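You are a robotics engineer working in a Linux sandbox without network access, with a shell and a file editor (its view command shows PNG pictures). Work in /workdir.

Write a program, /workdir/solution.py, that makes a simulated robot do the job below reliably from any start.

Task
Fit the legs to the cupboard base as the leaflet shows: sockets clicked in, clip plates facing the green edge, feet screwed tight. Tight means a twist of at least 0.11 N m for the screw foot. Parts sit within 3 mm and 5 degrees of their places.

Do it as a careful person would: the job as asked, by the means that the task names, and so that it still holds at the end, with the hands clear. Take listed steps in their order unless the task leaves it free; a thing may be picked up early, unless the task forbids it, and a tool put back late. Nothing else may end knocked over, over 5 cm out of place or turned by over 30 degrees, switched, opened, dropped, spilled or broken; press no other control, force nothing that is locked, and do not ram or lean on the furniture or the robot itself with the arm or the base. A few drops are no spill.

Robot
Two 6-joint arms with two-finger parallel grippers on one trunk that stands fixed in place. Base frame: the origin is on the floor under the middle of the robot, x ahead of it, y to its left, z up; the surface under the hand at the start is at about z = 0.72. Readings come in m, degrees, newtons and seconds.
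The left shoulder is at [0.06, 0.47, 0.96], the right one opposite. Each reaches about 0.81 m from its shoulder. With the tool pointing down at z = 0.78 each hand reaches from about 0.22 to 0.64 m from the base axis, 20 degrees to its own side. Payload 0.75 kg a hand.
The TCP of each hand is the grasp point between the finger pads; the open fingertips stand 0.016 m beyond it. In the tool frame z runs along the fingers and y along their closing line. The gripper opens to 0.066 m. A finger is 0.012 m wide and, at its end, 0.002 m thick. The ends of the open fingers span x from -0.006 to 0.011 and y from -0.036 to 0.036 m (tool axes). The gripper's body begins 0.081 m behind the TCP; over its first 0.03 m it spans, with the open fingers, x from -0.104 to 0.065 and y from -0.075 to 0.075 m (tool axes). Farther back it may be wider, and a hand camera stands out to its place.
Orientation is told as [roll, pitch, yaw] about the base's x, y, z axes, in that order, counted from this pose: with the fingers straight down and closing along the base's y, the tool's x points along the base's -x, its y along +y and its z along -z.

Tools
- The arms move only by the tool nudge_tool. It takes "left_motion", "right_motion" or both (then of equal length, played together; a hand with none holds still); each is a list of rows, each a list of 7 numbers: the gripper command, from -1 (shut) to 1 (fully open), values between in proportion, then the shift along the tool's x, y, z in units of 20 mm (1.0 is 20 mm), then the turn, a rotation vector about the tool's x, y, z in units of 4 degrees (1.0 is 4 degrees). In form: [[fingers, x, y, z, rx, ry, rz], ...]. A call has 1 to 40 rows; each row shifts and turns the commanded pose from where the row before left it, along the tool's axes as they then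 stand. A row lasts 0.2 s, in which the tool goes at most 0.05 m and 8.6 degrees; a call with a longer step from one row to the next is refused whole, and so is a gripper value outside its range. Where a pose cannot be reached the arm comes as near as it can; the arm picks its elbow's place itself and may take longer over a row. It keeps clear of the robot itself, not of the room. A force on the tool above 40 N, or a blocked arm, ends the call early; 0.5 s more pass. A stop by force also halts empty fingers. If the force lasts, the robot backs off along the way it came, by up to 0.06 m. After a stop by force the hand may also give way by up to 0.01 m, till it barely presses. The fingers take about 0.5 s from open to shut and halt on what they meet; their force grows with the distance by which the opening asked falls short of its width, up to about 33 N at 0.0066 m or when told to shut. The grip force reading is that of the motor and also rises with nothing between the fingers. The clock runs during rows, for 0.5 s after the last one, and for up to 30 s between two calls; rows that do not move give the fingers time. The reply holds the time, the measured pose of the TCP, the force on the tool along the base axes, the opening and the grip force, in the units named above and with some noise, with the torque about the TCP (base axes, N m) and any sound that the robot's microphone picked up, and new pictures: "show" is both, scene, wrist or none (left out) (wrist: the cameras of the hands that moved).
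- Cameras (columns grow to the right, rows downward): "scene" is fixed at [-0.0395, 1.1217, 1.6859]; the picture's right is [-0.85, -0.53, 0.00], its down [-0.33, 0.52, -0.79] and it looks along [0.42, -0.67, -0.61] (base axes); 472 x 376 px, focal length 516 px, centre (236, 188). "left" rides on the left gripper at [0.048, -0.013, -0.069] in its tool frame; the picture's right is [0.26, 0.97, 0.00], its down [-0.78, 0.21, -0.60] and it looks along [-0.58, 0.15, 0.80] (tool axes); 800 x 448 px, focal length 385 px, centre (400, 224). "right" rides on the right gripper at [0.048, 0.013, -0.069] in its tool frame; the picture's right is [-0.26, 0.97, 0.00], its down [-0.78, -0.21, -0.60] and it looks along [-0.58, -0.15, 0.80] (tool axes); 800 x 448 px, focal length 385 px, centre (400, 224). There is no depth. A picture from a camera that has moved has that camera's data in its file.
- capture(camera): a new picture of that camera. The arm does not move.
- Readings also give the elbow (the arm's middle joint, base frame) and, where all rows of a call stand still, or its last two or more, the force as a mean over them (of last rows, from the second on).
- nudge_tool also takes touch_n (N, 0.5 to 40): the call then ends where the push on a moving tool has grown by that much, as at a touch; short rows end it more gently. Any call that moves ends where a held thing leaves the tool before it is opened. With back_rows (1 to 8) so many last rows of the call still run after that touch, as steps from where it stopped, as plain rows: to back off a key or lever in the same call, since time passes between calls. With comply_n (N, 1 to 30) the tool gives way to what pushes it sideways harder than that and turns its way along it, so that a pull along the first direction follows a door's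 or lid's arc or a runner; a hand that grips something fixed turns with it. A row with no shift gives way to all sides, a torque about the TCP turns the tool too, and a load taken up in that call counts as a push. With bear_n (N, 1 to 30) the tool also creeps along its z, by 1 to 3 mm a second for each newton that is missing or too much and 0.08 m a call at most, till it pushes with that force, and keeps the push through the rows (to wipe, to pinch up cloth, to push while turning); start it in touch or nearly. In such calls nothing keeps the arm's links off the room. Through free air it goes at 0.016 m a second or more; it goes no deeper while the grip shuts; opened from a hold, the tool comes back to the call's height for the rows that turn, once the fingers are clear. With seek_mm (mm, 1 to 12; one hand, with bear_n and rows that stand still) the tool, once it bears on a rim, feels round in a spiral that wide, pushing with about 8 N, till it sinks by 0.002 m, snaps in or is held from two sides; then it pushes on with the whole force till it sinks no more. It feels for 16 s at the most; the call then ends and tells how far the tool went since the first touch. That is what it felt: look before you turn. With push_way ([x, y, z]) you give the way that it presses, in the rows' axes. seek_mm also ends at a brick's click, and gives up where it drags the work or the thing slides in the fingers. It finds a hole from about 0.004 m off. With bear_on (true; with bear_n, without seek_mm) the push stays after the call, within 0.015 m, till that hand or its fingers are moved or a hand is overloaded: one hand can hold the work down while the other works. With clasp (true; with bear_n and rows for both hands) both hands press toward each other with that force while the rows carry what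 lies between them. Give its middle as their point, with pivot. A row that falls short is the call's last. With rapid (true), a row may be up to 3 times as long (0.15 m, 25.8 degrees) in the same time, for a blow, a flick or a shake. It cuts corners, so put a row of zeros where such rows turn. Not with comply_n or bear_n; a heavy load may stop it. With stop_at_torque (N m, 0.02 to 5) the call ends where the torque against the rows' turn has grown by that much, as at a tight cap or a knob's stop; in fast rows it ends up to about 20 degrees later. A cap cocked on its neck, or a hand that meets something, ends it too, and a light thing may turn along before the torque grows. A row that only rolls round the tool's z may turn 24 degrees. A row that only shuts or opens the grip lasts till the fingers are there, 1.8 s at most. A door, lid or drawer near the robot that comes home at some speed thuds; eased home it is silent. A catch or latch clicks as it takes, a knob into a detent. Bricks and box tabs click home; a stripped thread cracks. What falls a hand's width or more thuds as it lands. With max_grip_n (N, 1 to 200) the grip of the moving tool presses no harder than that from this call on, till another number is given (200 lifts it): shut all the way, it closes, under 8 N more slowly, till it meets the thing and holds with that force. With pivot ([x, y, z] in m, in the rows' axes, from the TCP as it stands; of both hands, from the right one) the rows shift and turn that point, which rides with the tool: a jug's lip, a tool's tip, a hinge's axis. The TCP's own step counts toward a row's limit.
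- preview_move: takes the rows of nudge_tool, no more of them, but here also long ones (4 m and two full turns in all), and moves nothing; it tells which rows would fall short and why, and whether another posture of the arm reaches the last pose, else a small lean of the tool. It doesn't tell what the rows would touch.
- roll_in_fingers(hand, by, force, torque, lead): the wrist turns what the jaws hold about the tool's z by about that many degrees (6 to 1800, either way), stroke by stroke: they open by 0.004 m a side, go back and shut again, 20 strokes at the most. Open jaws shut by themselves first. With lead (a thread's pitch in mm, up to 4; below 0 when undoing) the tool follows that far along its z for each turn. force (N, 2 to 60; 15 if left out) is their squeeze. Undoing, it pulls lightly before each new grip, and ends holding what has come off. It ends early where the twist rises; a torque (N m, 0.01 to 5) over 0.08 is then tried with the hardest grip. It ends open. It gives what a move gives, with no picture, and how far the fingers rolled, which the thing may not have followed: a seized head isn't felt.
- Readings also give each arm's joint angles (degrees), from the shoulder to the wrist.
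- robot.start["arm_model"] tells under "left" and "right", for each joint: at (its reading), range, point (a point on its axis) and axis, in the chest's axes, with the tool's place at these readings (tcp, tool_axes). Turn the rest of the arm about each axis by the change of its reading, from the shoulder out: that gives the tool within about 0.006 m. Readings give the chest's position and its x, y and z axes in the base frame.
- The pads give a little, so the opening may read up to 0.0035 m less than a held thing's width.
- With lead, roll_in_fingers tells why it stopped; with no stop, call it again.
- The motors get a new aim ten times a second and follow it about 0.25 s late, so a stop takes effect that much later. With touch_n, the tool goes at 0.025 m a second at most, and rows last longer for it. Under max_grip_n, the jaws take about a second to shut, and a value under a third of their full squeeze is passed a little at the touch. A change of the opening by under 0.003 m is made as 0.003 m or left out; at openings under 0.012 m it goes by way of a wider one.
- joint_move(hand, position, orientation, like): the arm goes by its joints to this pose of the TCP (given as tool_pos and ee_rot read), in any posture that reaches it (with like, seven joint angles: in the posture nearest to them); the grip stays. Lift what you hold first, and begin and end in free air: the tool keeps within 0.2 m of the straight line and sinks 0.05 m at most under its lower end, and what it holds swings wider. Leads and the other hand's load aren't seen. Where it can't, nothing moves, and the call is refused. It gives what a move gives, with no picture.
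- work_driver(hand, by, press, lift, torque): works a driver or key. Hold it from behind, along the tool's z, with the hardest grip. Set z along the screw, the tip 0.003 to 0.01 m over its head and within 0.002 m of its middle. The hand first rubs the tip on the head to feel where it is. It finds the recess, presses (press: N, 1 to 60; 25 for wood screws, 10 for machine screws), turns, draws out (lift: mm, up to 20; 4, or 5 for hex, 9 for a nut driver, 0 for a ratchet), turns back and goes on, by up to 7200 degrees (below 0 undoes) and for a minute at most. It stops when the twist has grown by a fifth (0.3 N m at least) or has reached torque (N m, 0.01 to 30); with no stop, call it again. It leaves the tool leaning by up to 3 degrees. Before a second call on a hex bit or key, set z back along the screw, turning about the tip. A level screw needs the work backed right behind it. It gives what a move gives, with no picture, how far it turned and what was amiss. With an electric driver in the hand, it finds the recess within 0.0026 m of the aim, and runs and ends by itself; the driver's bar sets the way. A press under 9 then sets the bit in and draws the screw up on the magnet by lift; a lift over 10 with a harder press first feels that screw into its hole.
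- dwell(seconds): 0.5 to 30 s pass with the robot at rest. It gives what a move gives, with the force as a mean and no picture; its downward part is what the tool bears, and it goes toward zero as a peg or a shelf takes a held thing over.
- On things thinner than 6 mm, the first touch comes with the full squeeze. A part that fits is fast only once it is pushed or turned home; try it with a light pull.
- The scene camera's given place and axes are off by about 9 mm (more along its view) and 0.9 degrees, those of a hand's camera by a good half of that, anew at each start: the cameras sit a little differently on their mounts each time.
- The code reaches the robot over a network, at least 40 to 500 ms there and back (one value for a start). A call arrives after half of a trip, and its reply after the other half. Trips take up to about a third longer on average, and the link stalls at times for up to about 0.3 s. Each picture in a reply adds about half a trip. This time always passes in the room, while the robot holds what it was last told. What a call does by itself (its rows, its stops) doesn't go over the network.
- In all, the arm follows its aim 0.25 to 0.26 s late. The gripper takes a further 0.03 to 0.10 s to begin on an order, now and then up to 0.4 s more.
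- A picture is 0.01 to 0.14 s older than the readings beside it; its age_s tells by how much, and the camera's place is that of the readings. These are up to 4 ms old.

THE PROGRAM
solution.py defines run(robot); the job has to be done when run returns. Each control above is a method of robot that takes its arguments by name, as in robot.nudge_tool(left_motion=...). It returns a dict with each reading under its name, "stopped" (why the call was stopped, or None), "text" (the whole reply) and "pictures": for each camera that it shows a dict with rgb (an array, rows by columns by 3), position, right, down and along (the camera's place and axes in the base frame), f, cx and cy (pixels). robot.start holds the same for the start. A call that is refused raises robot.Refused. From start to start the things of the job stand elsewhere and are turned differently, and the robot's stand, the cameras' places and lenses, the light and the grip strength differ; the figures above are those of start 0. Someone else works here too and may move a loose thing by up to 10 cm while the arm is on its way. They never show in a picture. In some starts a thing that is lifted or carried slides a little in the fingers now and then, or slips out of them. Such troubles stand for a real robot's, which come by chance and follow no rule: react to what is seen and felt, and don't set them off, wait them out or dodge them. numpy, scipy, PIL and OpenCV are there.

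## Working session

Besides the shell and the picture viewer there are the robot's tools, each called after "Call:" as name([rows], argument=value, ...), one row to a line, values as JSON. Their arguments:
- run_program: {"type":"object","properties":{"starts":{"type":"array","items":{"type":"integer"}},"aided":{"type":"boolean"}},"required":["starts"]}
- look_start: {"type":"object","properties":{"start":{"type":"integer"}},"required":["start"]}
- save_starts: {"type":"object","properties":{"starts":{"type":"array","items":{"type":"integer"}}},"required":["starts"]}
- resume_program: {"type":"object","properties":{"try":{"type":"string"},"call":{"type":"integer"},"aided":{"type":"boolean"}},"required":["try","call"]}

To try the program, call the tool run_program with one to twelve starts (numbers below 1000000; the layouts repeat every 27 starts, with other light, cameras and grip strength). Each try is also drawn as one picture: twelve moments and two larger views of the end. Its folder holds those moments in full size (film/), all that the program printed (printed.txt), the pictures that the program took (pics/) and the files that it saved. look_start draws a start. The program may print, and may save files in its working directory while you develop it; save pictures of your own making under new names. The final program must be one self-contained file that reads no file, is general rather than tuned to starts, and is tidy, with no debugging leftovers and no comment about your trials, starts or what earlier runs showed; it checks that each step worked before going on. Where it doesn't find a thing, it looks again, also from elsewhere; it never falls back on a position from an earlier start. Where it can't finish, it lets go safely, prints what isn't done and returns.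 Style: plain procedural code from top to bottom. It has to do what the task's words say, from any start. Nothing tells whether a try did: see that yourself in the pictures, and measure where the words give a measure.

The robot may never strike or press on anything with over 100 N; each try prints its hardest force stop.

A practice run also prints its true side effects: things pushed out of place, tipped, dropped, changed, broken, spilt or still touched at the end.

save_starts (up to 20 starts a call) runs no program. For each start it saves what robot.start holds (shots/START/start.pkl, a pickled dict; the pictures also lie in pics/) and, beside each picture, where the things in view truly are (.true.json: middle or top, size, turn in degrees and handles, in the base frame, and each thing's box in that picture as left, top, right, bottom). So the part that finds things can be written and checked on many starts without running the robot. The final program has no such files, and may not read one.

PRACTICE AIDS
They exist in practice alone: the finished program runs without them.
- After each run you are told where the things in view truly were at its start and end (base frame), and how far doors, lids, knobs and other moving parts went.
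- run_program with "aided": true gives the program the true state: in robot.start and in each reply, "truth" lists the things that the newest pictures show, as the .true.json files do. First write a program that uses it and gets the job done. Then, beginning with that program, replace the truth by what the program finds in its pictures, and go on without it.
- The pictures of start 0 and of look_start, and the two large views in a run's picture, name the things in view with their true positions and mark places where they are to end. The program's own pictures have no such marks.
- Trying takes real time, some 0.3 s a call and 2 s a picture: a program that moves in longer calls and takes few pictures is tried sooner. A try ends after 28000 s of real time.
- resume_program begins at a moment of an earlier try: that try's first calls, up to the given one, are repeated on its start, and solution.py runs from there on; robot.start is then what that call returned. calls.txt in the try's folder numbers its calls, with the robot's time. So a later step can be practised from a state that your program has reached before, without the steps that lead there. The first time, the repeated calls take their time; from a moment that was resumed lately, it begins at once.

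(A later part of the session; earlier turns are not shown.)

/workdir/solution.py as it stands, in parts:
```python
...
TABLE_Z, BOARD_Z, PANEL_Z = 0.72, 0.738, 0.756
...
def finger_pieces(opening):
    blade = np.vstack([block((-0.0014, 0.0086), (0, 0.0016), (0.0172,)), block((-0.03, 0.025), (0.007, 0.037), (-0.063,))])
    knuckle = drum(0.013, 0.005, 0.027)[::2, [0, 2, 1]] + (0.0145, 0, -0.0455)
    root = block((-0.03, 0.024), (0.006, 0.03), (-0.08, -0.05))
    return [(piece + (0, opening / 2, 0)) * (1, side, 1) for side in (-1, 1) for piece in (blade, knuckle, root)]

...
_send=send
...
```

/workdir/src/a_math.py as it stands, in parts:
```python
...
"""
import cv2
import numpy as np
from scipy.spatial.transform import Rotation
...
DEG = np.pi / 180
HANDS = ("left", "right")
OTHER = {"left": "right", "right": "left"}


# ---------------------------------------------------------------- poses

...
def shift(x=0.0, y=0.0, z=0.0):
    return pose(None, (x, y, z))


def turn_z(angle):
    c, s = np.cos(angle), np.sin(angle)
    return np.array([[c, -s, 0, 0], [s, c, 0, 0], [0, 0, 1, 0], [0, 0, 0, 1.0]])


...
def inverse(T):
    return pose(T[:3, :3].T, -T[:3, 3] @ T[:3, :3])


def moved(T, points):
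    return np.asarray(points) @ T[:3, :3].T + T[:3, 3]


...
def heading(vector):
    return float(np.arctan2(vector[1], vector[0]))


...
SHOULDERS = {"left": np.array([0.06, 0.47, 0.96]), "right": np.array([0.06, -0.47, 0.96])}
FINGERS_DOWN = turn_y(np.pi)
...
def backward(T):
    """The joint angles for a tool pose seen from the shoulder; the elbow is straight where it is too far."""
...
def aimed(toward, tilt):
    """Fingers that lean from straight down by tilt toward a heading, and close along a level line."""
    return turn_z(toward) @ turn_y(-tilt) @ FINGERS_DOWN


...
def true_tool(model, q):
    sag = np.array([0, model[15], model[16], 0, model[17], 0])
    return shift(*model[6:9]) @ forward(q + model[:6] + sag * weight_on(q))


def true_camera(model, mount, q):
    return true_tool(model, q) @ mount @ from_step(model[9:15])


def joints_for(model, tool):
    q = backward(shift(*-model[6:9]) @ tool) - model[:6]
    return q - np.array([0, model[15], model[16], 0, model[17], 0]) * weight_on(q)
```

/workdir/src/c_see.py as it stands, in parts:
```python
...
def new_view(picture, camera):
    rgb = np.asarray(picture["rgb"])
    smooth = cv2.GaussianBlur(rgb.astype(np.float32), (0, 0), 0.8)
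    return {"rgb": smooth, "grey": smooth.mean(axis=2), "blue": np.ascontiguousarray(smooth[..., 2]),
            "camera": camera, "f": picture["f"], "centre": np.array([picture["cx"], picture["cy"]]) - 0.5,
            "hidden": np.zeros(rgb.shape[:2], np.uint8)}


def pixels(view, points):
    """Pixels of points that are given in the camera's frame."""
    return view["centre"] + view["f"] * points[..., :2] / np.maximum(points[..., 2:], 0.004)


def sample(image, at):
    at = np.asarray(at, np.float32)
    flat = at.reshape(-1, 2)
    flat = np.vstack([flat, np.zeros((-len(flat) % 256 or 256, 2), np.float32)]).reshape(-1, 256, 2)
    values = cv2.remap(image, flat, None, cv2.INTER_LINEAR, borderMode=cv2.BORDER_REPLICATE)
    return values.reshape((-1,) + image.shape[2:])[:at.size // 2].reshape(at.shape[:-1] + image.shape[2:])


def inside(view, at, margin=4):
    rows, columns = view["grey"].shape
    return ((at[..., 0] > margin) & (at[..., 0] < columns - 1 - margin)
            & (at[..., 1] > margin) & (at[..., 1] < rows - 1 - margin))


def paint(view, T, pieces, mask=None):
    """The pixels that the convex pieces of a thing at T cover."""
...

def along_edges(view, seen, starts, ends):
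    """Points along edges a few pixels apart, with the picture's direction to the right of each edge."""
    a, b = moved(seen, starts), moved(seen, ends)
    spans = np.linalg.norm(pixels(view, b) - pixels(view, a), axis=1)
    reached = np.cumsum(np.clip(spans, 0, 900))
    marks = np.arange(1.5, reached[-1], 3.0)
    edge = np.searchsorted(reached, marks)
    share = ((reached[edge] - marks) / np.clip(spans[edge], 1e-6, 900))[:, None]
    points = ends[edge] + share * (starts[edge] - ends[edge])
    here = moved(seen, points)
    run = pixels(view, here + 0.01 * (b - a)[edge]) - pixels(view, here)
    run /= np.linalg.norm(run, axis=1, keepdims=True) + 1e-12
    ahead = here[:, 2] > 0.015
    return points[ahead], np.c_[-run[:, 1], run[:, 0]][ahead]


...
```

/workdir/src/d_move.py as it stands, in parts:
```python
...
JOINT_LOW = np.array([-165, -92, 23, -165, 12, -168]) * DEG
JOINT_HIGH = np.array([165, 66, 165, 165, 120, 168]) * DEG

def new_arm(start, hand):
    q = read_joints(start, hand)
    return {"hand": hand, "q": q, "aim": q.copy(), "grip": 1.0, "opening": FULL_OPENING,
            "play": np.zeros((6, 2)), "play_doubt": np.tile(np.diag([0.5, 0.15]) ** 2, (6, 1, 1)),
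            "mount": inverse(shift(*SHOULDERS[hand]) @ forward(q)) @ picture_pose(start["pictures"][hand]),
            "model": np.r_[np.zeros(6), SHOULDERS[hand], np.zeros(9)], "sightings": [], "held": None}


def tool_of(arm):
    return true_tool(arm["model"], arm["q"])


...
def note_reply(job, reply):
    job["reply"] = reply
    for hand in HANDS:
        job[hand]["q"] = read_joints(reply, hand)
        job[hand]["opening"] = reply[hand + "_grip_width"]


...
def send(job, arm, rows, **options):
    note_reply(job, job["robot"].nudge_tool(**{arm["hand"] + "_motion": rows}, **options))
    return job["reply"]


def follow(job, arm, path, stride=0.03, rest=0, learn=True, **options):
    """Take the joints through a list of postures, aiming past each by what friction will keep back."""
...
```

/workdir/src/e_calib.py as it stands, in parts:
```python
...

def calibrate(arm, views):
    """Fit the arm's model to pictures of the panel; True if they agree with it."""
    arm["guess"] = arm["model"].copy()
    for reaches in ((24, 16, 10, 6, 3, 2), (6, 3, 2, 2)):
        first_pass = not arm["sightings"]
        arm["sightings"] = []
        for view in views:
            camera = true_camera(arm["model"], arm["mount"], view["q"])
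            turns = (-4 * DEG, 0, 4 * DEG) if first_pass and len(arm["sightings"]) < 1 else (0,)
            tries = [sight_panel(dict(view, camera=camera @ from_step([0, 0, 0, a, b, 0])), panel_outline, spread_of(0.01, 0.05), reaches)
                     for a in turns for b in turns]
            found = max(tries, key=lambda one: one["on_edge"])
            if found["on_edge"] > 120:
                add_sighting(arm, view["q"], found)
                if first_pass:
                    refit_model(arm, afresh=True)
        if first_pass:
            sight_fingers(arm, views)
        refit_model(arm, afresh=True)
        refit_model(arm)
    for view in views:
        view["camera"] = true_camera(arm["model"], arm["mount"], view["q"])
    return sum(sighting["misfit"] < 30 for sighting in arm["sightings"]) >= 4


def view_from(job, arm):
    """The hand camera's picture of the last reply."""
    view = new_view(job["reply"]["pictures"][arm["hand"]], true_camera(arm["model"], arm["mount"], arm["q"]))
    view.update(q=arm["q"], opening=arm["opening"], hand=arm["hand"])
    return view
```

View /workdir/pics/m1.png

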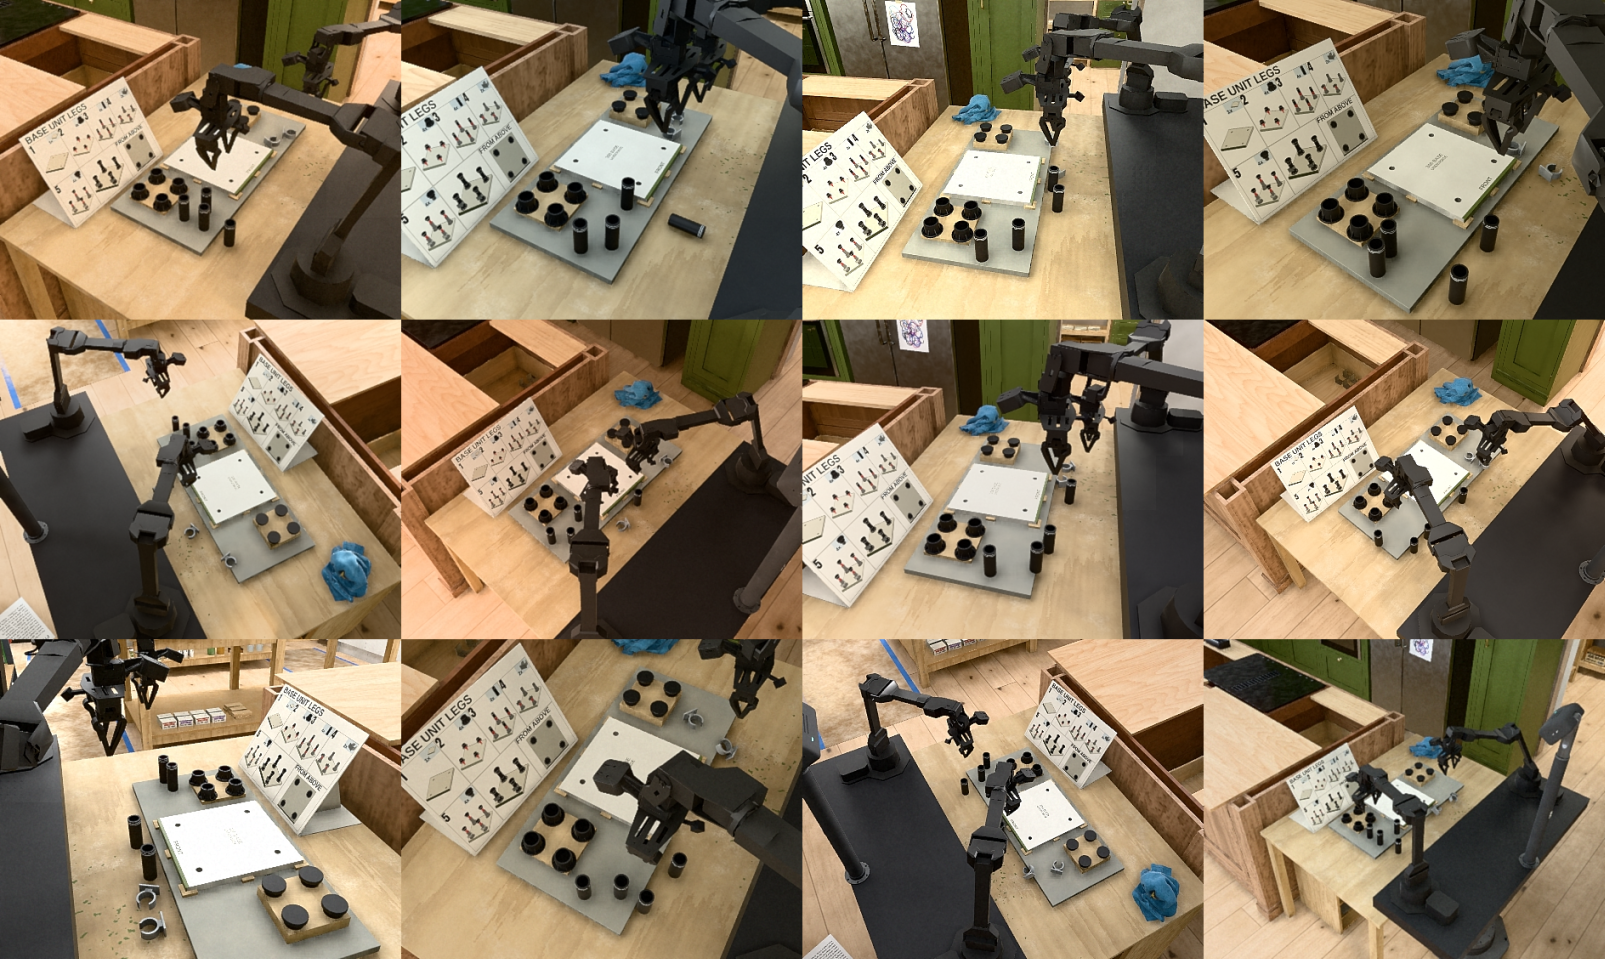

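```bash
cd /workdir && python - <<'E'
import re
s=open('src/e_calib.py').read()
s=s[:s.index('def view_from')]
s+='''def view_from(job, arm):
    """The hand camera's picture of the last reply, with what the fingers hide marked."""
    view = new_view(job["reply"]["pictures"][arm["hand"]], true_camera(arm["model"], arm["mount"], arm["q"]))
    view.update(q=arm["q"], opening=arm["opening"], hand=arm["hand"])
    view["hidden"] = widened(paint(view, tool_of(arm), finger_pieces(arm["opening"])), 4 if "fingers" in arm else 25)
    return view


def look_posture(arm, point, distance, turn, tilt):
    """The posture within reach that looks at a point from about the wished distance, side and tilt."""
    toward = heading(np.asarray(point) - arm["model"][6:9])
    for less, more in sorted(product((0, 0.3, 0.6, 1), np.arange(0, 50, 5) * DEG), key=lambda pair: 0.3 * pair[0] + pair[1]):
        tool = aimed(toward + turn * (1 - less), tilt + more)
        camera = tool @ arm["mount"]
        tool[:3, 3] = point - camera[:3, 2] * distance - camera[:3, 3]
        tool[2, 3] = max(tool[2, 3], TRAVEL_Z + 0.04 * np.sin(max(tilt + more, 0)))
        q = joints_for(arm["model"], tool)
        if within_limits(q):
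            return q
    return None


def look(job, arm, point, distance, turn, tilt):
    """Views of a point: one, or none where the arm cannot get there."""
    q = look_posture(arm, np.asarray(point, float), distance, turn * DEG * SIDE[arm["hand"]], tilt * DEG)
    if q is None or not follow(job, arm, [q], rest=1, show="wrist"):
        return []
    return [view_from(job, arm)]


def park(job, arm):
    if not arm["parked"]:
        follow(job, arm, [backward(shift(0.2, 0, 0.03) @ FINGERS_DOWN)])
        arm["parked"] = True


def spot_panel(view):
    """The rough pose of the white panel in a picture: a bright, even square with darker surroundings."""
    cell = 0.006
    xs, ys = np.arange(-0.4, 0.4, cell), np.arange(-0.6, 0.6, cell)
    at, seen = grid_pixels(view, xs, ys, PANEL_Z)
    white = sample(view["blue"], at) * seen
    best, place = 25, None
    u, v = np.meshgrid(*[np.arange(-36, 37) * cell] * 2, indexing="ij")
    for yaw in np.arange(-40, 41, 8) * DEG:
        out = np.maximum(np.abs(u * np.cos(yaw) + v * np.sin(yaw)), np.abs(v * np.cos(yaw) - u * np.sin(yaw)))
        means = []
        for area in (out < 0.125, (out > 0.14) & (out < 0.165)):
            total, squares, share = (cv2.filter2D(layer.astype(np.float32), -1, area / area.sum(), borderType=cv2.BORDER_CONSTANT)
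                                     for layer in (white, white ** 2, seen))
            mean = total / np.maximum(share, 0.5)
            means.append((mean, np.sqrt(np.abs(squares / np.maximum(share, 0.5) - mean ** 2)), share))
        score = (means[0][0] - means[0][1] - means[1][0]) * (means[1][2] > 0.45)
        i, j = np.unravel_index(score.argmax(), score.shape)
        if score[i, j] > best:
            best, place = score[i, j], shift(xs[i], ys[j]) @ turn_z(yaw)
    return place


def green_edge_in_front(views):
    strip = np.c_[np.full(21, -0.136), np.linspace(-0.1, 0.1, 21), np.full(21, PANEL_Z)]
    colours = []
    for view in views:
        at = pixels(view, moved(inverse(view["camera"]), strip))
        colours += list(sample(view["rgb"], at[inside(view, at) & (sample(view["hidden"], at) == 0)]))
    red, green, blue = np.median(colours, axis=0) if colours else (1, 1, 1)
    return green > 0.95 * red and green > 1.3 * blue


PANEL_LOOKS = [((-0.03, 0), 0.35, 0, 5), ((0, 0), 0.3, 35, 20), ((-0.02, 0), 0.32, -30, 12), ((0.03, 0), 0.32, 10, 35),
               ((-0.03, 0), 0.25, -15, 20), ((-0.1, 0), 0.36, 0, -5), ((-0.03, 0), 0.21, 20, 30)]


def find_panel(job, arm):
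    """Find the panel with this arm's camera, and learn from it how the arm truly stands; returns the pictures."""
    for across, turn in ((0, 0), (0.2, -20), (-0.2, 20), (0, 30), (0, -30)):
        arm["model"] = np.r_[np.zeros(6), SHOULDERS[arm["hand"]] - (WORK_AHEAD, 0, 0), np.zeros(9)]
        arm["sightings"] = []
        views = look(job, arm, (-0.03, across, PANEL_Z), 0.42, turn, 8)
        place = spot_panel(views[0]) if views else None
        if place is None:
            continue
        arm["model"][6:9] = moved(inverse(place), arm["model"][6:9])
        arm["model"][0] -= heading(place[:3, 0])
        for point, distance, side, tilt in PANEL_LOOKS:
            views += look(job, arm, (*point, PANEL_Z), distance, side, tilt)
        if calibrate(arm, views) and green_edge_in_front(views):
            return views
    return []
'''
s=s.replace('len(arm["sightings"]) < 1','len(arm["sightings"]) < 3')
s=s.replace('''    for view in views:
        view["camera"] = true_camera(arm["model"], arm["mount"], view["q"])
    return sum''','''    for view in views:
        renew(arm, view)
    return sum''')
s=s.replace('''def calibrate(''','''def renew(arm, view):
    """Give a view the camera's pose as the arm's model now has it, and mark what the fingers hide."""
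    view["camera"] = true_camera(arm["model"], arm["mount"], view["q"])
    fingers = paint(view, true_tool(arm["model"], view["q"]), finger_pieces(view["opening"]))
    view["hidden"] = widened(fingers, 4 if "fingers" in arm else 20)


def calibrate(''')
s=s.replace('''    view["hidden"] = widened(paint(view, tool_of(arm), finger_pieces(arm["opening"])), 4 if "fingers" in arm else 25)
''','''    renew(arm, view)
''')
open('src/e_calib.py','w').write(s)
s=open('src/c_see.py').read()
s=s.replace('''def along_edges(''','''def widened(mask, by):
    return cv2.dilate(mask, cv2.getStructuringElement(cv2.MORPH_ELLIPSE, (2 * by + 1,) * 2))


def grid_pixels(view, xs, ys, z):
    """The pixels of a level grid of points, and which of these are in sight."""
    here = moved(inverse(view["camera"]), np.stack(np.broadcast_arrays(xs[:, None], ys[None, :], z), axis=-1))
    at = pixels(view, here)
    return at, inside(view, at) & (here[..., 2] > 0.05) & (sample(view["hidden"], at) == 0)


def along_edges(''')
open('src/c_see.py','w').write(s)
s=open('src/d_move.py').read()
s=s.replace('''

def new_arm(''','''TRAVEL_Z = 0.91


def within_limits(q):
    return bool(((q > JOINT_LOW) & (q < JOINT_HIGH)).all())


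def new_arm(''')
s=s.replace('"held": None}','"held": None, "parked": False}')
s=s.replace('''    note_reply(job, job["robot"].nudge_tool''','''    arm["parked"] = False
    note_reply(job, job["robot"].nudge_tool''')
open('src/d_move.py','w').write(s)
s=open('src/a_math.py').read()
s=s.replace('import cv2\n','from itertools import product\n\nimport cv2\n')
s=s.replace('''"right": "left"}\n''','''"right": "left"}\nSIDE = {"left": 1, "right": -1}\nWORK_AHEAD = 0.52\n''')
open('src/a_math.py','w').write(s)
E
cat > dev/e5.py <<'E'
import pickle, time
np.set_printoptions(suppress=True, linewidth=250, precision=2)
def say(*a):
    with open('say.txt','a') as f: print(*a,file=f)
SURVEY_LOOKS=[((-0.14,0.27),0.33,-35,0),((0.05,0.25),0.3,-25,5),((-0.14,0.25),0.33,45,0),((0.04,0.24),0.3,40,5),((-0.17,0.05),0.33,35,0),((-0.17,0.05),0.33,-25,-8),((-0.14,-0.15),0.36,-10,20)]
def run(robot):
    job={'robot':robot,'reply':robot.start}
    for h in HANDS: job[h]=new_arm(robot.start,h)
    yb=[t for t in robot.start['truth'] if 'panel' in t['name']][0]['centre'][1]
    truth=[]; _send=send
    def grab(job,arm,rows,**o):
        r=_send(job,arm,rows,**o)
        for t in r.get('truth') or []:
            if t['centre'] not in [u['centre'] for u in truth]: truth.append(t)
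        return r
    globals()['send']=grab
    park(job,job['left']); out=[]
    for h in ('right','left'):
        arm=job[h]; t0=time.process_time(); views=find_panel(job,arm)
        say(h,len(views),'cpu %.1f'%(time.process_time()-t0),np.array([s['misfit'] for s in arm['sightings']]),arm['model'][:6]/DEG,(arm['model'][6:9]-SHOULDERS[h]+[.54,yb,0])*1e3,arm['model'][9:12]*1e3,arm['model'][12:]/DEG,'fingers' in arm)
        for p,d,turn,tilt in SURVEY_LOOKS: views+=look(job,arm,(p[0],p[1]*SIDE[h],.77),d,turn,tilt)
        park(job,arm); out+=views
    for v in out: v['raw']=np.clip(v.pop('rgb'),0,255).astype('uint8'); v.pop('grey'); v.pop('blue')
    pickle.dump(dict(views=out,truth=truth,yb=yb,left=job['left'],right=job['right']),open('survey.pkl','wb')); say('t',job['reply']['t'])
E
cat src/[a-w]_*.py dev/e5.py > solution.py && python -c "import ast;ast.parse(open('solution.py').read())" && cd dev && cat > t21.py <<'E'
from dv import *
for s in (0,1,2,3,4,5,8,18):
    st=pickle.load(open(f'/workdir/shots/{s}/start.pkl','rb'))
    for h in HANDS:
        arm=new_arm(st,h); arm['model'][6]-=WORK_AHEAD; v=view_from({'reply':st},arm); t0=time.time(); p=spot_panel(v)
        print(s,h,None if p is None else (p[:2,3].round(3),round(heading(p[:3,0])/DEG)),round(time.time()-t0,2),(look_posture(arm,np.array([-.03,0,PANEL_Z]),.42,0,8*DEG)/DEG).round())
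E
python t21.py; df -h /workdir | tail -1
```

```text
0 left (array([-0.04 ,  0.564]), 0) 0.09 [-55.   6.  96.   1.  70.  -8.]
0 right (array([0.056, 0.102]), 0) 0.09 [55.  6. 96. -1. 70.  8.]
1 left (array([-0.094,  0.498]), 40) 0.09 [-55.   6.  96.   1.  71.  -8.]
1 right (array([0.032, 0.006]), 0) 0.09 [55.  6. 96. -1. 71.  8.]
2 left (array([-0.076,  0.498]), 32) 0.09 [-55.   6.  96.   1.  70.  -8.]
2 right (array([0.044, 0.012]), 0) 0.09 [55.  6. 96. -1. 70.  8.]
3 left (array([-0.136,  0.45 ]), 16) 0.09 [-55.   6.  96.   1.  70.  -8.]
3 right (array([ 0.032, -0.066]), 0) 0.09 [55.  6. 96. -1. 70.  8.]
4 left (array([-0.034,  0.492]), 32) 0.09 [-55.   6.  96.   1.  70.  -8.]
4 right (array([ 0.014, -0.09 ]), 0) 0.09 [55.  6. 96. -1. 70.  8.]
5 left (array([-0.094,  0.396]), 40) 0.09 [-55.   6.  96.   1.  70.  -8.]
5 right (array([ 0.008, -0.072]), 0) 0.09 [55.  6. 96. -1. 70.  8.]
8 left (array([0.236, 0.588]), 0) 0.09 [-55.   6.  96.   1.  70.  -8.]
8 right (array([0.032, 0.   ]), 0) 0.09 [55.  6. 96. -1. 70.  8.]
18 left (array([0.116, 0.57 ]), 16) 0.09 [-55.   6.  96.   1.  70.  -8.]
18 right (array([0.056, 0.084]), 0) 0.09 [55.  6. 96. -1. 70.  8.]
/dev/vda        252G  2.2G   79G   3% /
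```

```bash
cd /workdir && sed -i 's/xs, ys = np.arange(-0.4, 0.4, cell), np.arange(-0.6, 0.6, cell)/xs, ys = np.arange(-0.3, 0.3, cell), np.arange(-0.45, 0.45, cell)/; s/best, place = 25, None/best, place = 35, None/' src/e_calib.py && cat src/[a-w]_*.py dev/e5.py > solution.py
```

```text
(no output)
```

Call:
run_program(starts=[0,1,3,4,5,8,12,18,22,23,24,26], aided=true)

```text
start 0: the program ran to its end; ended at 92 s after 33 calls; force stops 0; side effects: none; picture: runs/012_start0/film.png
truly, at the start (base frame, m): leg tube middle [0.335, 0.397, 0.762], turned 73.0 degrees; leg tube middle [0.485, 0.4, 0.78], turned -90.0 degrees; leg tube middle [0.447, 0.341, 0.78], turned 127.0 degrees; leg tube middle [0.417, 0.4, 0.78], turned -90.0 degrees; plinth clip middle [0.429, -0.075, 0.751], turned 152.0 degrees; plinth clip middle [0.4, -0.152, 0.751], turned 111.0 degrees; leg socket middle [0.65, 0.315, 0.761], turned -90.0 degrees; leg socket middle [0.65, 0.4, 0.761], turned -90.0 degrees; leg socket middle [0.565, 0.315, 0.761], turned -90.0 degrees; leg socket middle [0.565, 0.4, 0.761], turned -90.0 degrees; screw foot middle [0.65, -0.095, 0.763], turned -90.0 degrees; screw foot middle [0.65, -0.18, 0.763], turned -90.0 degrees; screw foot middle [0.565, -0.095, 0.763], turned -90.0 degrees; screw foot middle [0.565, -0.18, 0.763], turned -90.0 degrees; cupboard base panel middle [0.54, 0.11, 0.747], turned -90.0 degrees; leg kit board middle [0.54, 0.11, 0.742], turned -90.0 degrees
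truly, at the end (base frame, m): leg tube middle [0.335, 0.397, 0.762], turned 73.0 degrees; leg tube middle [0.485, 0.4, 0.78], turned -90.0 degrees; leg tube middle [0.447, 0.341, 0.78], turned 127.0 degrees; leg tube middle [0.417, 0.4, 0.78], turned -90.0 degrees; plinth clip middle [0.429, -0.075, 0.751], turned 152.0 degrees; plinth clip middle [0.4, -0.152, 0.751], turned 111.0 degrees; leg socket middle [0.65, 0.315, 0.761], turned -90.0 degrees; leg socket middle [0.65, 0.4, 0.761], turned -90.0 degrees; leg socket middle [0.565, 0.315, 0.761], turned -90.0 degrees; leg socket middle [0.565, 0.4, 0.761], turned -90.0 degrees; screw foot middle [0.65, -0.095, 0.763], turned -90.0 degrees; screw foot middle [0.65, -0.18, 0.763], turned -90.0 degrees; screw foot middle [0.565, -0.095, 0.763], turned -90.0 degrees; screw foot middle [0.565, -0.18, 0.763], turned -90.0 degrees

start 1: the program ran to its end; ended at 89 s after 33 calls; force stops 0; side effects: none; picture: runs/012_start1/film.png
truly, at the start (base frame, m): leg tube middle [0.441, 0.174, 0.78], turned 88.0 degrees; leg tube middle [0.472, 0.342, 0.78], turned -153.0 degrees; leg tube middle [0.291, 0.158, 0.736], turned -92.0 degrees; leg tube middle [0.417, 0.3, 0.78], turned -90.0 degrees; plinth clip middle [0.457, -0.174, 0.751], turned -105.0 degrees; plinth clip middle [0.47, -0.263, 0.751], turned 17.0 degrees; leg socket middle [0.65, 0.215, 0.761], turned -90.0 degrees; leg socket middle [0.65, 0.3, 0.761], turned -90.0 degrees; leg socket middle [0.565, 0.215, 0.761], turned -90.0 degrees; leg socket middle [0.565, 0.3, 0.761], turned -90.0 degrees; screw foot middle [0.65, -0.195, 0.763], turned -90.0 degrees; screw foot middle [0.65, -0.28, 0.763], turned -90.0 degrees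; screw foot middle [0.565, -0.195, 0.763], turned -90.0 degrees; cupboard base panel middle [0.54, 0.01, 0.747], turned -90.0 degrees; leg kit board middle [0.54, 0.01, 0.742], turned -90.0 degrees
truly, at the end (base frame, m): leg tube middle [0.441, 0.174, 0.78], turned 88.0 degrees; leg tube middle [0.472, 0.342, 0.78], turned -153.0 degrees; leg tube middle [0.291, 0.158, 0.736], turned -92.0 degrees; leg tube middle [0.417, 0.3, 0.78], turned -90.0 degrees; plinth clip middle [0.457, -0.174, 0.751], turned -105.0 degrees; plinth clip middle [0.47, -0.263, 0.751], turned 17.0 degrees; leg socket middle [0.65, 0.215, 0.761], turned -90.0 degrees; leg socket middle [0.65, 0.3, 0.761], turned -90.0 degrees; leg socket middle [0.565, 0.215, 0.761], turned -90.0 degrees; leg socket middle [0.565, 0.3, 0.761], turned -90.0 degrees; screw foot middle [0.65, -0.195, 0.763], turned -90.0 degrees; screw foot middle [0.65, -0.28, 0.763], turned -90.0 degrees; screw foot middle [0.565, -0.195, 0.763], turned -90.0 degrees; screw foot middle [0.565, -0.28, 0.763], turned -90.0 degrees

start 3: the program ran to its end; ended at 96 s after 33 calls; force stops 0; side effects: none; picture: runs/012_start3/film.png
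truly, at the start (base frame, m): leg tube middle [0.323, 0.249, 0.762], turned 26.0 degrees; leg tube middle [0.485, 0.25, 0.78], turned -90.0 degrees; leg tube middle [0.336, 0.103, 0.762], turned 154.0 degrees; leg tube middle [0.474, 0.301, 0.78], turned 16.0 degrees; plinth clip middle [0.318, -0.208, 0.733], turned 155.0 degrees; plinth clip middle [0.429, -0.219, 0.751], turned -81.0 degrees; leg socket middle [0.65, 0.165, 0.761], turned -90.0 degrees; leg socket middle [0.65, 0.25, 0.761], turned -90.0 degrees; leg socket middle [0.565, 0.165, 0.761], turned -90.0 degrees; leg socket middle [0.565, 0.25, 0.761], turned -90.0 degrees; screw foot middle [0.65, -0.245, 0.763], turned -90.0 degrees; screw foot middle [0.65, -0.33, 0.763], turned -90.0 degrees; screw foot middle [0.565, -0.245, 0.763], turned -90.0 degrees; screw foot middle [0.565, -0.33, 0.763], turned -90.0 degrees; cupboard base panel middle [0.54, -0.04, 0.747], turned -90.0 degrees; leg kit board middle [0.54, -0.04, 0.742], turned -90.0 degrees
truly, at the end (base frame, m): leg tube middle [0.323, 0.249, 0.762], turned 26.0 degrees; leg tube middle [0.485, 0.25, 0.78], turned -90.0 degrees; leg tube middle [0.474, 0.301, 0.78], turned 16.0 degrees; plinth clip middle [0.318, -0.208, 0.733], turned 155.0 degrees; plinth clip middle [0.429, -0.219, 0.751], turned -81.0 degrees; leg socket middle [0.65, 0.165, 0.761], turned -90.0 degrees; leg socket middle [0.65, 0.25, 0.761], turned -90.0 degrees; leg socket middle [0.565, 0.165, 0.761], turned -90.0 degrees; screw foot middle [0.65, -0.245, 0.763], turned -90.0 degrees; screw foot middle [0.65, -0.33, 0.763], turned -90.0 degrees; screw foot middle [0.565, -0.245, 0.763], turned -90.0 degrees; screw foot middle [0.565, -0.33, 0.763], turned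 -90.0 degrees

start 4: the program ran to its end; ended at 89 s after 33 calls; force stops 0; side effects: none; picture: runs/012_start4/film.png
truly, at the start (base frame, m): leg tube middle [0.496, 0.224, 0.78], turned 78.0 degrees; leg tube middle [0.474, 0.124, 0.78], turned 46.0 degrees; leg tube middle [0.477, 0.297, 0.762], turned 163.0 degrees; plinth clip middle [0.311, -0.2, 0.733], turned 109.0 degrees; plinth clip middle [0.381, -0.378, 0.751], turned -166.0 degrees; leg socket middle [0.65, 0.115, 0.761], turned -90.0 degrees; leg socket middle [0.65, 0.2, 0.761], turned -90.0 degrees; leg socket middle [0.565, 0.115, 0.761], turned -90.0 degrees; leg socket middle [0.565, 0.2, 0.761], turned -90.0 degrees; screw foot middle [0.65, -0.295, 0.763], turned -90.0 degrees; screw foot middle [0.65, -0.38, 0.763], turned -90.0 degrees; screw foot middle [0.565, -0.295, 0.763], turned -90.0 degrees; screw foot middle [0.565, -0.38, 0.763], turned -90.0 degrees; cupboard base panel middle [0.54, -0.09, 0.747], turned -90.0 degrees; leg kit board middle [0.54, -0.09, 0.742], turned -90.0 degrees
truly, at the end (base frame, m): leg tube middle [0.297, 0.031, 0.736], turned -92.0 degrees; leg tube middle [0.496, 0.224, 0.78], turned 78.0 degrees; leg tube middle [0.474, 0.124, 0.78], turned 46.0 degrees; leg tube middle [0.477, 0.297, 0.762], turned 163.0 degrees; plinth clip middle [0.311, -0.2, 0.733], turned 109.0 degrees; plinth clip middle [0.381, -0.378, 0.751], turned -166.0 degrees; leg socket middle [0.65, 0.115, 0.761], turned -90.0 degrees; leg socket middle [0.65, 0.2, 0.761], turned -90.0 degrees; leg socket middle [0.565, 0.115, 0.761], turned -90.0 degrees; leg socket middle [0.565, 0.2, 0.761], turned -90.0 degrees; screw foot middle [0.65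, -0.295, 0.763], turned -90.0 degrees; screw foot middle [0.65, -0.38, 0.763], turned -90.0 degrees; screw foot middle [0.565, -0.295, 0.763], turned -90.0 degrees; screw foot middle [0.565, -0.38, 0.763], turned -90.0 degrees

start 5: the program ran to its end; ended at 96 s after 33 calls; force stops 0; side effects: none; picture: runs/012_start5/film.png
truly, at the start (base frame, m): leg tube middle [0.349, -0.113, 0.762], turned -165.0 degrees; leg tube middle [0.473, 0.251, 0.78], turned 50.0 degrees; leg tube middle [0.468, 0.111, 0.78], turned 162.0 degrees; leg tube middle [0.417, 0.2, 0.78], turned -90.0 degrees; plinth clip middle [0.321, 0.011, 0.733], turned -24.0 degrees; plinth clip middle [0.383, -0.353, 0.751], turned 81.0 degrees; leg socket middle [0.65, 0.115, 0.761], turned -90.0 degrees; leg socket middle [0.65, 0.2, 0.761], turned -90.0 degrees; leg socket middle [0.565, 0.115, 0.761], turned -90.0 degrees; leg socket middle [0.565, 0.2, 0.761], turned -90.0 degrees; screw foot middle [0.65, -0.295, 0.763], turned -90.0 degrees; screw foot middle [0.65, -0.38, 0.763], turned -90.0 degrees; screw foot middle [0.565, -0.295, 0.763], turned -90.0 degrees; cupboard base panel middle [0.54, -0.09, 0.747], turned -90.0 degrees; leg kit board middle [0.54, -0.09, 0.742], turned -90.0 degrees
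truly, at the end (base frame, m): leg tube middle [0.349, -0.113, 0.762], turned -165.0 degrees; leg tube middle [0.473, 0.251, 0.78], turned 50.0 degrees; leg tube middle [0.468, 0.111, 0.78], turned 162.0 degrees; leg tube middle [0.417, 0.2, 0.78], turned -90.0 degrees; plinth clip middle [0.321, 0.011, 0.733], turned -24.0 degrees; plinth clip middle [0.383, -0.353, 0.751], turned 81.0 degrees; leg socket middle [0.65, 0.115, 0.761], turned -90.0 degrees; leg socket middle [0.65, 0.2, 0.761], turned -90.0 degrees; leg socket middle [0.565, 0.115, 0.761], turned -90.0 degrees; leg socket middle [0.565, 0.2, 0.761], turned -90.0 degrees; screw foot middle [0.65, -0.295, 0.763], turned -90.0 degrees; screw foot middle [0.65, -0.38, 0.763], turned -90.0 degrees; screw foot middle [0.565, -0.295, 0.763], turned -90.0 degrees; screw foot middle [0.565, -0.38, 0.763], turned -90.0 degrees

start 8: the program ran to its end; ended at 101 s after 33 calls; force stops 0; side effects: none; picture: runs/012_start8/film.png
truly, at the start (base frame, m): leg tube middle [0.335, 0.092, 0.762], turned -30.0 degrees; leg tube middle [0.485, 0.3, 0.78], turned -90.0 degrees; leg tube middle [0.343, -0.028, 0.762], turned -50.0 degrees; leg tube middle [0.473, 0.354, 0.78], turned 124.0 degrees; plinth clip middle [0.321, -0.1, 0.733], turned 154.0 degrees; plinth clip middle [0.314, -0.179, 0.733], turned 87.0 degrees; leg socket middle [0.65, 0.215, 0.761], turned -90.0 degrees; leg socket middle [0.65, 0.3, 0.761], turned -90.0 degrees; leg socket middle [0.565, 0.215, 0.761], turned -90.0 degrees; leg socket middle [0.565, 0.3, 0.761], turned -90.0 degrees; screw foot middle [0.65, -0.195, 0.763], turned -90.0 degrees; screw foot middle [0.65, -0.28, 0.763], turned -90.0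 degrees; screw foot middle [0.565, -0.195, 0.763], turned -90.0 degrees; screw foot middle [0.565, -0.28, 0.763], turned -90.0 degrees; cupboard base panel middle [0.54, 0.01, 0.747], turned -90.0 degrees; leg kit board middle [0.54, 0.01, 0.742], turned -90.0 degrees
truly, at the end (base frame, m): leg tube middle [0.335, 0.092, 0.762], turned -30.0 degrees; leg tube middle [0.485, 0.3, 0.78], turned -90.0 degrees; leg tube middle [0.343, -0.028, 0.762], turned -50.0 degrees; leg tube middle [0.473, 0.354, 0.78], turned 124.0 degrees; plinth clip middle [0.321, -0.1, 0.733], turned 154.0 degrees; plinth clip middle [0.314, -0.179, 0.733], turned 87.0 degrees; leg socket middle [0.65, 0.215, 0.761], turned -90.0 degrees; leg socket middle [0.65, 0.3, 0.761], turned -90.0 degrees; leg socket middle [0.565, 0.215, 0.761], turned -90.0 degrees; leg socket middle [0.565, 0.3, 0.761], turned -90.0 degrees; screw foot middle [0.65, -0.195, 0.763], turned -90.0 degrees; screw foot middle [0.65, -0.28, 0.763], turned -90.0 degrees; screw foot middle [0.565, -0.195, 0.763], turned -90.0 degrees; screw foot middle [0.565, -0.28, 0.763], turned -90.0 degrees

start 12: the program ran to its end; ended at 96 s after 33 calls; force stops 0; side effects: none; picture: runs/012_start12/film.png
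truly, at the start (base frame, m): leg tube middle [0.338, 0.176, 0.762], turned -91.0 degrees; leg tube middle [0.5, 0.321, 0.78], turned 180.0 degrees; leg tube middle [0.298, -0.062, 0.736], turned -92.0 degrees; leg tube middle [0.417, 0.3, 0.78], turned -90.0 degrees; plinth clip middle [0.343, 0.07, 0.733], turned -84.0 degrees; plinth clip middle [0.404, -0.223, 0.751], turned 129.0 degrees; leg socket middle [0.65, 0.215, 0.761], turned -90.0 degrees; leg socket middle [0.65, 0.3, 0.761], turned -90.0 degrees; leg socket middle [0.565, 0.215, 0.761], turned -90.0 degrees; leg socket middle [0.565, 0.3, 0.761], turned -90.0 degrees; screw foot middle [0.65, -0.195, 0.763], turned -90.0 degrees; screw foot middle [0.65, -0.28, 0.763], turned -90.0 degrees; screw foot middle [0.565, -0.195, 0.763], turned -90.0 degrees; screw foot middle [0.565, -0.28, 0.763], turned -90.0 degrees; cupboard base panel middle [0.54, 0.01, 0.747], turned -90.0 degrees; leg kit board middle [0.54, 0.01, 0.742], turned -90.0 degrees
truly, at the end (base frame, m): leg tube middle [0.338, 0.176, 0.762], turned -91.0 degrees; leg tube middle [0.5, 0.321, 0.78], turned 180.0 degrees; leg tube middle [0.298, -0.062, 0.736], turned -92.0 degrees; leg tube middle [0.417, 0.3, 0.78], turned -90.0 degrees; plinth clip middle [0.343, 0.07, 0.733], turned -84.0 degrees; plinth clip middle [0.404, -0.223, 0.751], turned 129.0 degrees; leg socket middle [0.65, 0.215, 0.761], turned -90.0 degrees; leg socket middle [0.65, 0.3, 0.761], turned -90.0 degrees; leg socket middle [0.565, 0.215, 0.761], turned -90.0 degrees; leg socket middle [0.565, 0.3, 0.761], turned -90.0 degrees; screw foot middle [0.65, -0.195, 0.763], turned -90.0 degrees; screw foot middle [0.65, -0.28, 0.763], turned -90.0 degrees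; screw foot middle [0.565, -0.195, 0.763], turned -90.0 degrees; screw foot middle [0.565, -0.28, 0.763], turned -90.0 degrees

start 18: the program ran to its end; ended at 87 s after 33 calls; force stops 0; side effects: none; picture: runs/012_start18/film.png
truly, at the start (base frame, m): leg tube middle [0.333, 0.289, 0.762], turned -97.0 degrees; leg tube middle [0.487, 0.44, 0.78], turned 146.0 degrees; leg tube middle [0.358, 0.398, 0.762], turned -29.0 degrees; leg tube middle [0.417, 0.4, 0.78], turned -90.0 degrees; plinth clip middle [0.47, -0.131, 0.751], turned 57.0 degrees; plinth clip middle [0.358, -0.09, 0.743], turned -91.0 degrees; leg socket middle [0.65, 0.315, 0.761], turned -90.0 degrees; leg socket middle [0.65, 0.4, 0.761], turned -90.0 degrees; leg socket middle [0.565, 0.315, 0.761], turned -90.0 degrees; leg socket middle [0.565, 0.4, 0.761], turned -90.0 degrees; screw foot middle [0.65, -0.095, 0.763], turned -90.0 degrees; screw foot middle [0.65, -0.18, 0.763], turned -90.0 degrees; screw foot middle [0.565, -0.095, 0.763], turned -90.0 degrees; screw foot middle [0.565, -0.18, 0.763], turned -90.0 degrees; cupboard base panel middle [0.54, 0.11, 0.747], turned -90.0 degrees; leg kit board middle [0.54, 0.11, 0.742], turned -90.0 degrees
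truly, at the end (base frame, m): leg tube middle [0.333, 0.289, 0.762], turned -97.0 degrees; leg tube middle [0.487, 0.44, 0.78], turned 146.0 degrees; leg tube middle [0.358, 0.398, 0.762], turned -29.0 degrees; leg tube middle [0.417, 0.4, 0.78], turned -90.0 degrees; plinth clip middle [0.47, -0.131, 0.751], turned 57.0 degrees; plinth clip middle [0.358, -0.09, 0.743], turned -91.0 degrees; leg socket middle [0.65, 0.315, 0.761], turned -90.0 degrees; leg socket middle [0.65, 0.4, 0.761], turned -90.0 degrees; leg socket middle [0.565, 0.315, 0.761], turned -90.0 degrees; leg socket middle [0.565, 0.4, 0.761], turned -90.0 degrees; screw foot middle [0.65, -0.095, 0.763], turned -90.0 degrees; screw foot middle [0.65, -0.18, 0.763], turned -90.0 degrees; screw foot middle [0.565, -0.095, 0.763], turned -90.0 degrees; screw foot middle [0.565, -0.18, 0.763], turned -90.0 degrees

start 22: the program ran to its end; ended at 180 s after 65 calls; force stops 0; side effects: none; picture: runs/012_start22/film.png
truly, at the start (base frame, m): leg tube middle [0.325, 0.231, 0.762], turned -161.0 degrees; leg tube middle [0.471, 0.306, 0.78], turned 163.0 degrees; leg tube middle [0.356, -0.041, 0.762], turned -13.0 degrees; leg tube middle [0.417, 0.25, 0.78], turned -90.0 degrees; plinth clip middle [0.474, -0.288, 0.751], turned -47.0 degrees; plinth clip middle [0.366, -0.247, 0.743], turned -20.0 degrees; leg socket middle [0.65, 0.165, 0.761], turned -90.0 degrees; leg socket middle [0.65, 0.25, 0.761], turned -90.0 degrees; leg socket middle [0.565, 0.165, 0.761], turned -90.0 degrees; leg socket middle [0.565, 0.25, 0.761], turned -90.0 degrees; screw foot middle [0.65, -0.245, 0.763], turned -90.0 degrees; screw foot middle [0.65, -0.33, 0.763], turned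 -90.0 degrees; screw foot middle [0.565, -0.245, 0.763], turned -90.0 degrees; screw foot middle [0.565, -0.33, 0.763], turned -90.0 degrees; cupboard base panel middle [0.54, -0.04, 0.747], turned -90.0 degrees; leg kit board middle [0.54, -0.04, 0.742], turned -90.0 degrees
truly, at the end (base frame, m): leg tube middle [0.325, 0.231, 0.762], turned -161.0 degrees; leg tube middle [0.471, 0.306, 0.78], turned 163.0 degrees; leg tube middle [0.356, -0.041, 0.762], turned -13.0 degrees; leg tube middle [0.417, 0.25, 0.78], turned -90.0 degrees; plinth clip middle [0.474, -0.288, 0.751], turned -47.0 degrees; plinth clip middle [0.366, -0.247, 0.743], turned -20.0 degrees; leg socket middle [0.65, 0.165, 0.761], turned -90.0 degrees; leg socket middle [0.65, 0.25, 0.761], turned -90.0 degrees; leg socket middle [0.565, 0.165, 0.761], turned -90.0 degrees; leg socket middle [0.565, 0.25, 0.761], turned -90.0 degrees; screw foot middle [0.65, -0.245, 0.763], turned -90.0 degrees; screw foot middle [0.65, -0.33, 0.763], turned -90.0 degrees; screw foot middle [0.565, -0.245, 0.763], turned -90.0 degrees; screw foot middle [0.565, -0.33, 0.763], turned -90.0 degrees

start 23: the program ran to its end; ended at 89 s after 33 calls; force stops 0; side effects: none; picture: runs/012_start23/film.png
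truly, at the start (base frame, m): leg tube middle [0.302, -0.042, 0.736], turned 90.0 degrees; leg tube middle [0.5, 0.285, 0.78], turned -40.0 degrees; leg tube middle [0.357, 0.159, 0.762], turned 95.0 degrees; leg tube middle [0.417, 0.25, 0.78], turned -90.0 degrees; plinth clip middle [0.431, -0.222, 0.751], turned -73.0 degrees; plinth clip middle [0.485, -0.297, 0.751], turned -10.0 degrees; leg socket middle [0.65, 0.165, 0.761], turned -90.0 degrees; leg socket middle [0.65, 0.25, 0.761], turned -90.0 degrees; leg socket middle [0.565, 0.165, 0.761], turned -90.0 degrees; leg socket middle [0.565, 0.25, 0.761], turned -90.0 degrees; screw foot middle [0.65, -0.245, 0.763], turned -90.0 degrees; screw foot middle [0.65, -0.33, 0.763], turned -90.0 degrees; screw foot middle [0.565, -0.245, 0.763], turned -90.0 degrees; screw foot middle [0.565, -0.33, 0.763], turned -90.0 degrees; cupboard base panel middle [0.54, -0.04, 0.747], turned -90.0 degrees; leg kit board middle [0.54, -0.04, 0.742], turned -90.0 degrees
truly, at the end (base frame, m): leg tube middle [0.302, -0.042, 0.736], turned 90.0 degrees; leg tube middle [0.5, 0.285, 0.78], turned -40.0 degrees; leg tube middle [0.417, 0.25, 0.78], turned -90.0 degrees; plinth clip middle [0.431, -0.222, 0.751], turned -73.0 degrees; plinth clip middle [0.485, -0.297, 0.751], turned -10.0 degrees; leg socket middle [0.65, 0.165, 0.761], turned -90.0 degrees; leg socket middle [0.65, 0.25, 0.761], turned -90.0 degrees; leg socket middle [0.565, 0.165, 0.761], turned -90.0 degrees; leg socket middle [0.565, 0.25, 0.761], turned -90.0 degrees; screw foot middle [0.65, -0.245, 0.763], turned -90.0 degrees; screw foot middle [0.65, -0.33, 0.763], turned -90.0 degrees; screw foot middle [0.565, -0.245, 0.763], turned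 -90.0 degrees; screw foot middle [0.565, -0.33, 0.763], turned -90.0 degrees

start 24: the program ran to its end; ended at 88 s after 33 calls; force stops 0; side effects: none; picture: runs/012_start24/film.png
truly, at the start (base frame, m): leg tube middle [0.447, 0.16, 0.78], turned 101.0 degrees; leg tube middle [0.485, 0.25, 0.78], turned -90.0 degrees; leg tube middle [0.389, 0.181, 0.78], turned -50.0 degrees; leg tube middle [0.479, 0.309, 0.78], turned 162.0 degrees; plinth clip middle [0.364, -0.264, 0.744], turned -174.0 degrees; plinth clip middle [0.341, -0.177, 0.733], turned -130.0 degrees; leg socket middle [0.65, 0.165, 0.761], turned -90.0 degrees; leg socket middle [0.65, 0.25, 0.761], turned -90.0 degrees; leg socket middle [0.565, 0.165, 0.761], turned -90.0 degrees; leg socket middle [0.565, 0.25, 0.761], turned -90.0 degrees; screw foot middle [0.65, -0.245, 0.763], turned -90.0 degrees; screw foot middle [0.65, -0.33, 0.763], turned -90.0 degrees; screw foot middle [0.565, -0.245, 0.763], turned -90.0 degrees; screw foot middle [0.565, -0.33, 0.763], turned -90.0 degrees; cupboard base panel middle [0.54, -0.04, 0.747], turned -90.0 degrees; leg kit board middle [0.54, -0.04, 0.742], turned -90.0 degrees
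truly, at the end (base frame, m): leg tube middle [0.447, 0.16, 0.78], turned 101.0 degrees; leg tube middle [0.485, 0.25, 0.78], turned -90.0 degrees; leg tube middle [0.389, 0.181, 0.78], turned -50.0 degrees; leg tube middle [0.479, 0.309, 0.78], turned 162.0 degrees; plinth clip middle [0.364, -0.264, 0.744], turned -174.0 degrees; plinth clip middle [0.341, -0.177, 0.733], turned -130.0 degrees; leg socket middle [0.65, 0.165, 0.761], turned -90.0 degrees; leg socket middle [0.65, 0.25, 0.761], turned -90.0 degrees; leg socket middle [0.565, 0.165, 0.761], turned -90.0 degrees; leg socket middle [0.565, 0.25, 0.761], turned -90.0 degrees; screw foot middle [0.65, -0.245, 0.763], turned -90.0 degrees; screw foot middle [0.65, -0.33, 0.763], turned -90.0 degrees; screw foot middle [0.565, -0.245, 0.763], turned -90.0 degrees; screw foot middle [0.565, -0.33, 0.763], turned -90.0 degrees

start 26: the program ran to its end; ended at 87 s after 33 calls; force stops 0; side effects: none; picture: runs/012_start26/film.png
truly, at the start (base frame, m): leg tube middle [0.326, 0.27, 0.762], turned -56.0 degrees; leg tube middle [0.485, 0.3, 0.78], turned -90.0 degrees; leg tube middle [0.406, 0.189, 0.78], turned 50.0 degrees; leg tube middle [0.417, 0.3, 0.78], turned -90.0 degrees; plinth clip middle [0.362, -0.086, 0.743], turned -167.0 degrees; plinth clip middle [0.349, -0.221, 0.742], turned 37.0 degrees; leg socket middle [0.65, 0.215, 0.761], turned -90.0 degrees; leg socket middle [0.65, 0.3, 0.761], turned -90.0 degrees; leg socket middle [0.565, 0.215, 0.761], turned -90.0 degrees; leg socket middle [0.565, 0.3, 0.761], turned -90.0 degrees; screw foot middle [0.65, -0.195, 0.763], turned -90.0 degrees; screw foot middle [0.65, -0.28, 0.763], turned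 -90.0 degrees; screw foot middle [0.565, -0.195, 0.763], turned -90.0 degrees; screw foot middle [0.565, -0.28, 0.763], turned -90.0 degrees; cupboard base panel middle [0.54, 0.01, 0.747], turned -90.0 degrees; leg kit board middle [0.54, 0.01, 0.742], turned -90.0 degrees
truly, at the end (base frame, m): leg tube middle [0.326, 0.27, 0.762], turned -56.0 degrees; leg tube middle [0.485, 0.3, 0.78], turned -90.0 degrees; leg tube middle [0.406, 0.189, 0.78], turned 50.0 degrees; leg tube middle [0.417, 0.3, 0.78], turned -90.0 degrees; plinth clip middle [0.362, -0.086, 0.743], turned -167.0 degrees; plinth clip middle [0.349, -0.221, 0.742], turned 37.0 degrees; leg socket middle [0.65, 0.215, 0.761], turned -90.0 degrees; leg socket middle [0.65, 0.3, 0.761], turned -90.0 degrees; leg socket middle [0.565, 0.3, 0.761], turned -90.0 degrees; screw foot middle [0.65, -0.195, 0.763], turned -90.0 degrees; screw foot middle [0.65, -0.28, 0.763], turned -90.0 degrees; screw foot middle [0.565, -0.195, 0.763], turned -90.0 degrees; screw foot middle [0.565, -0.28, 0.763], turned -90.0 degrees
```

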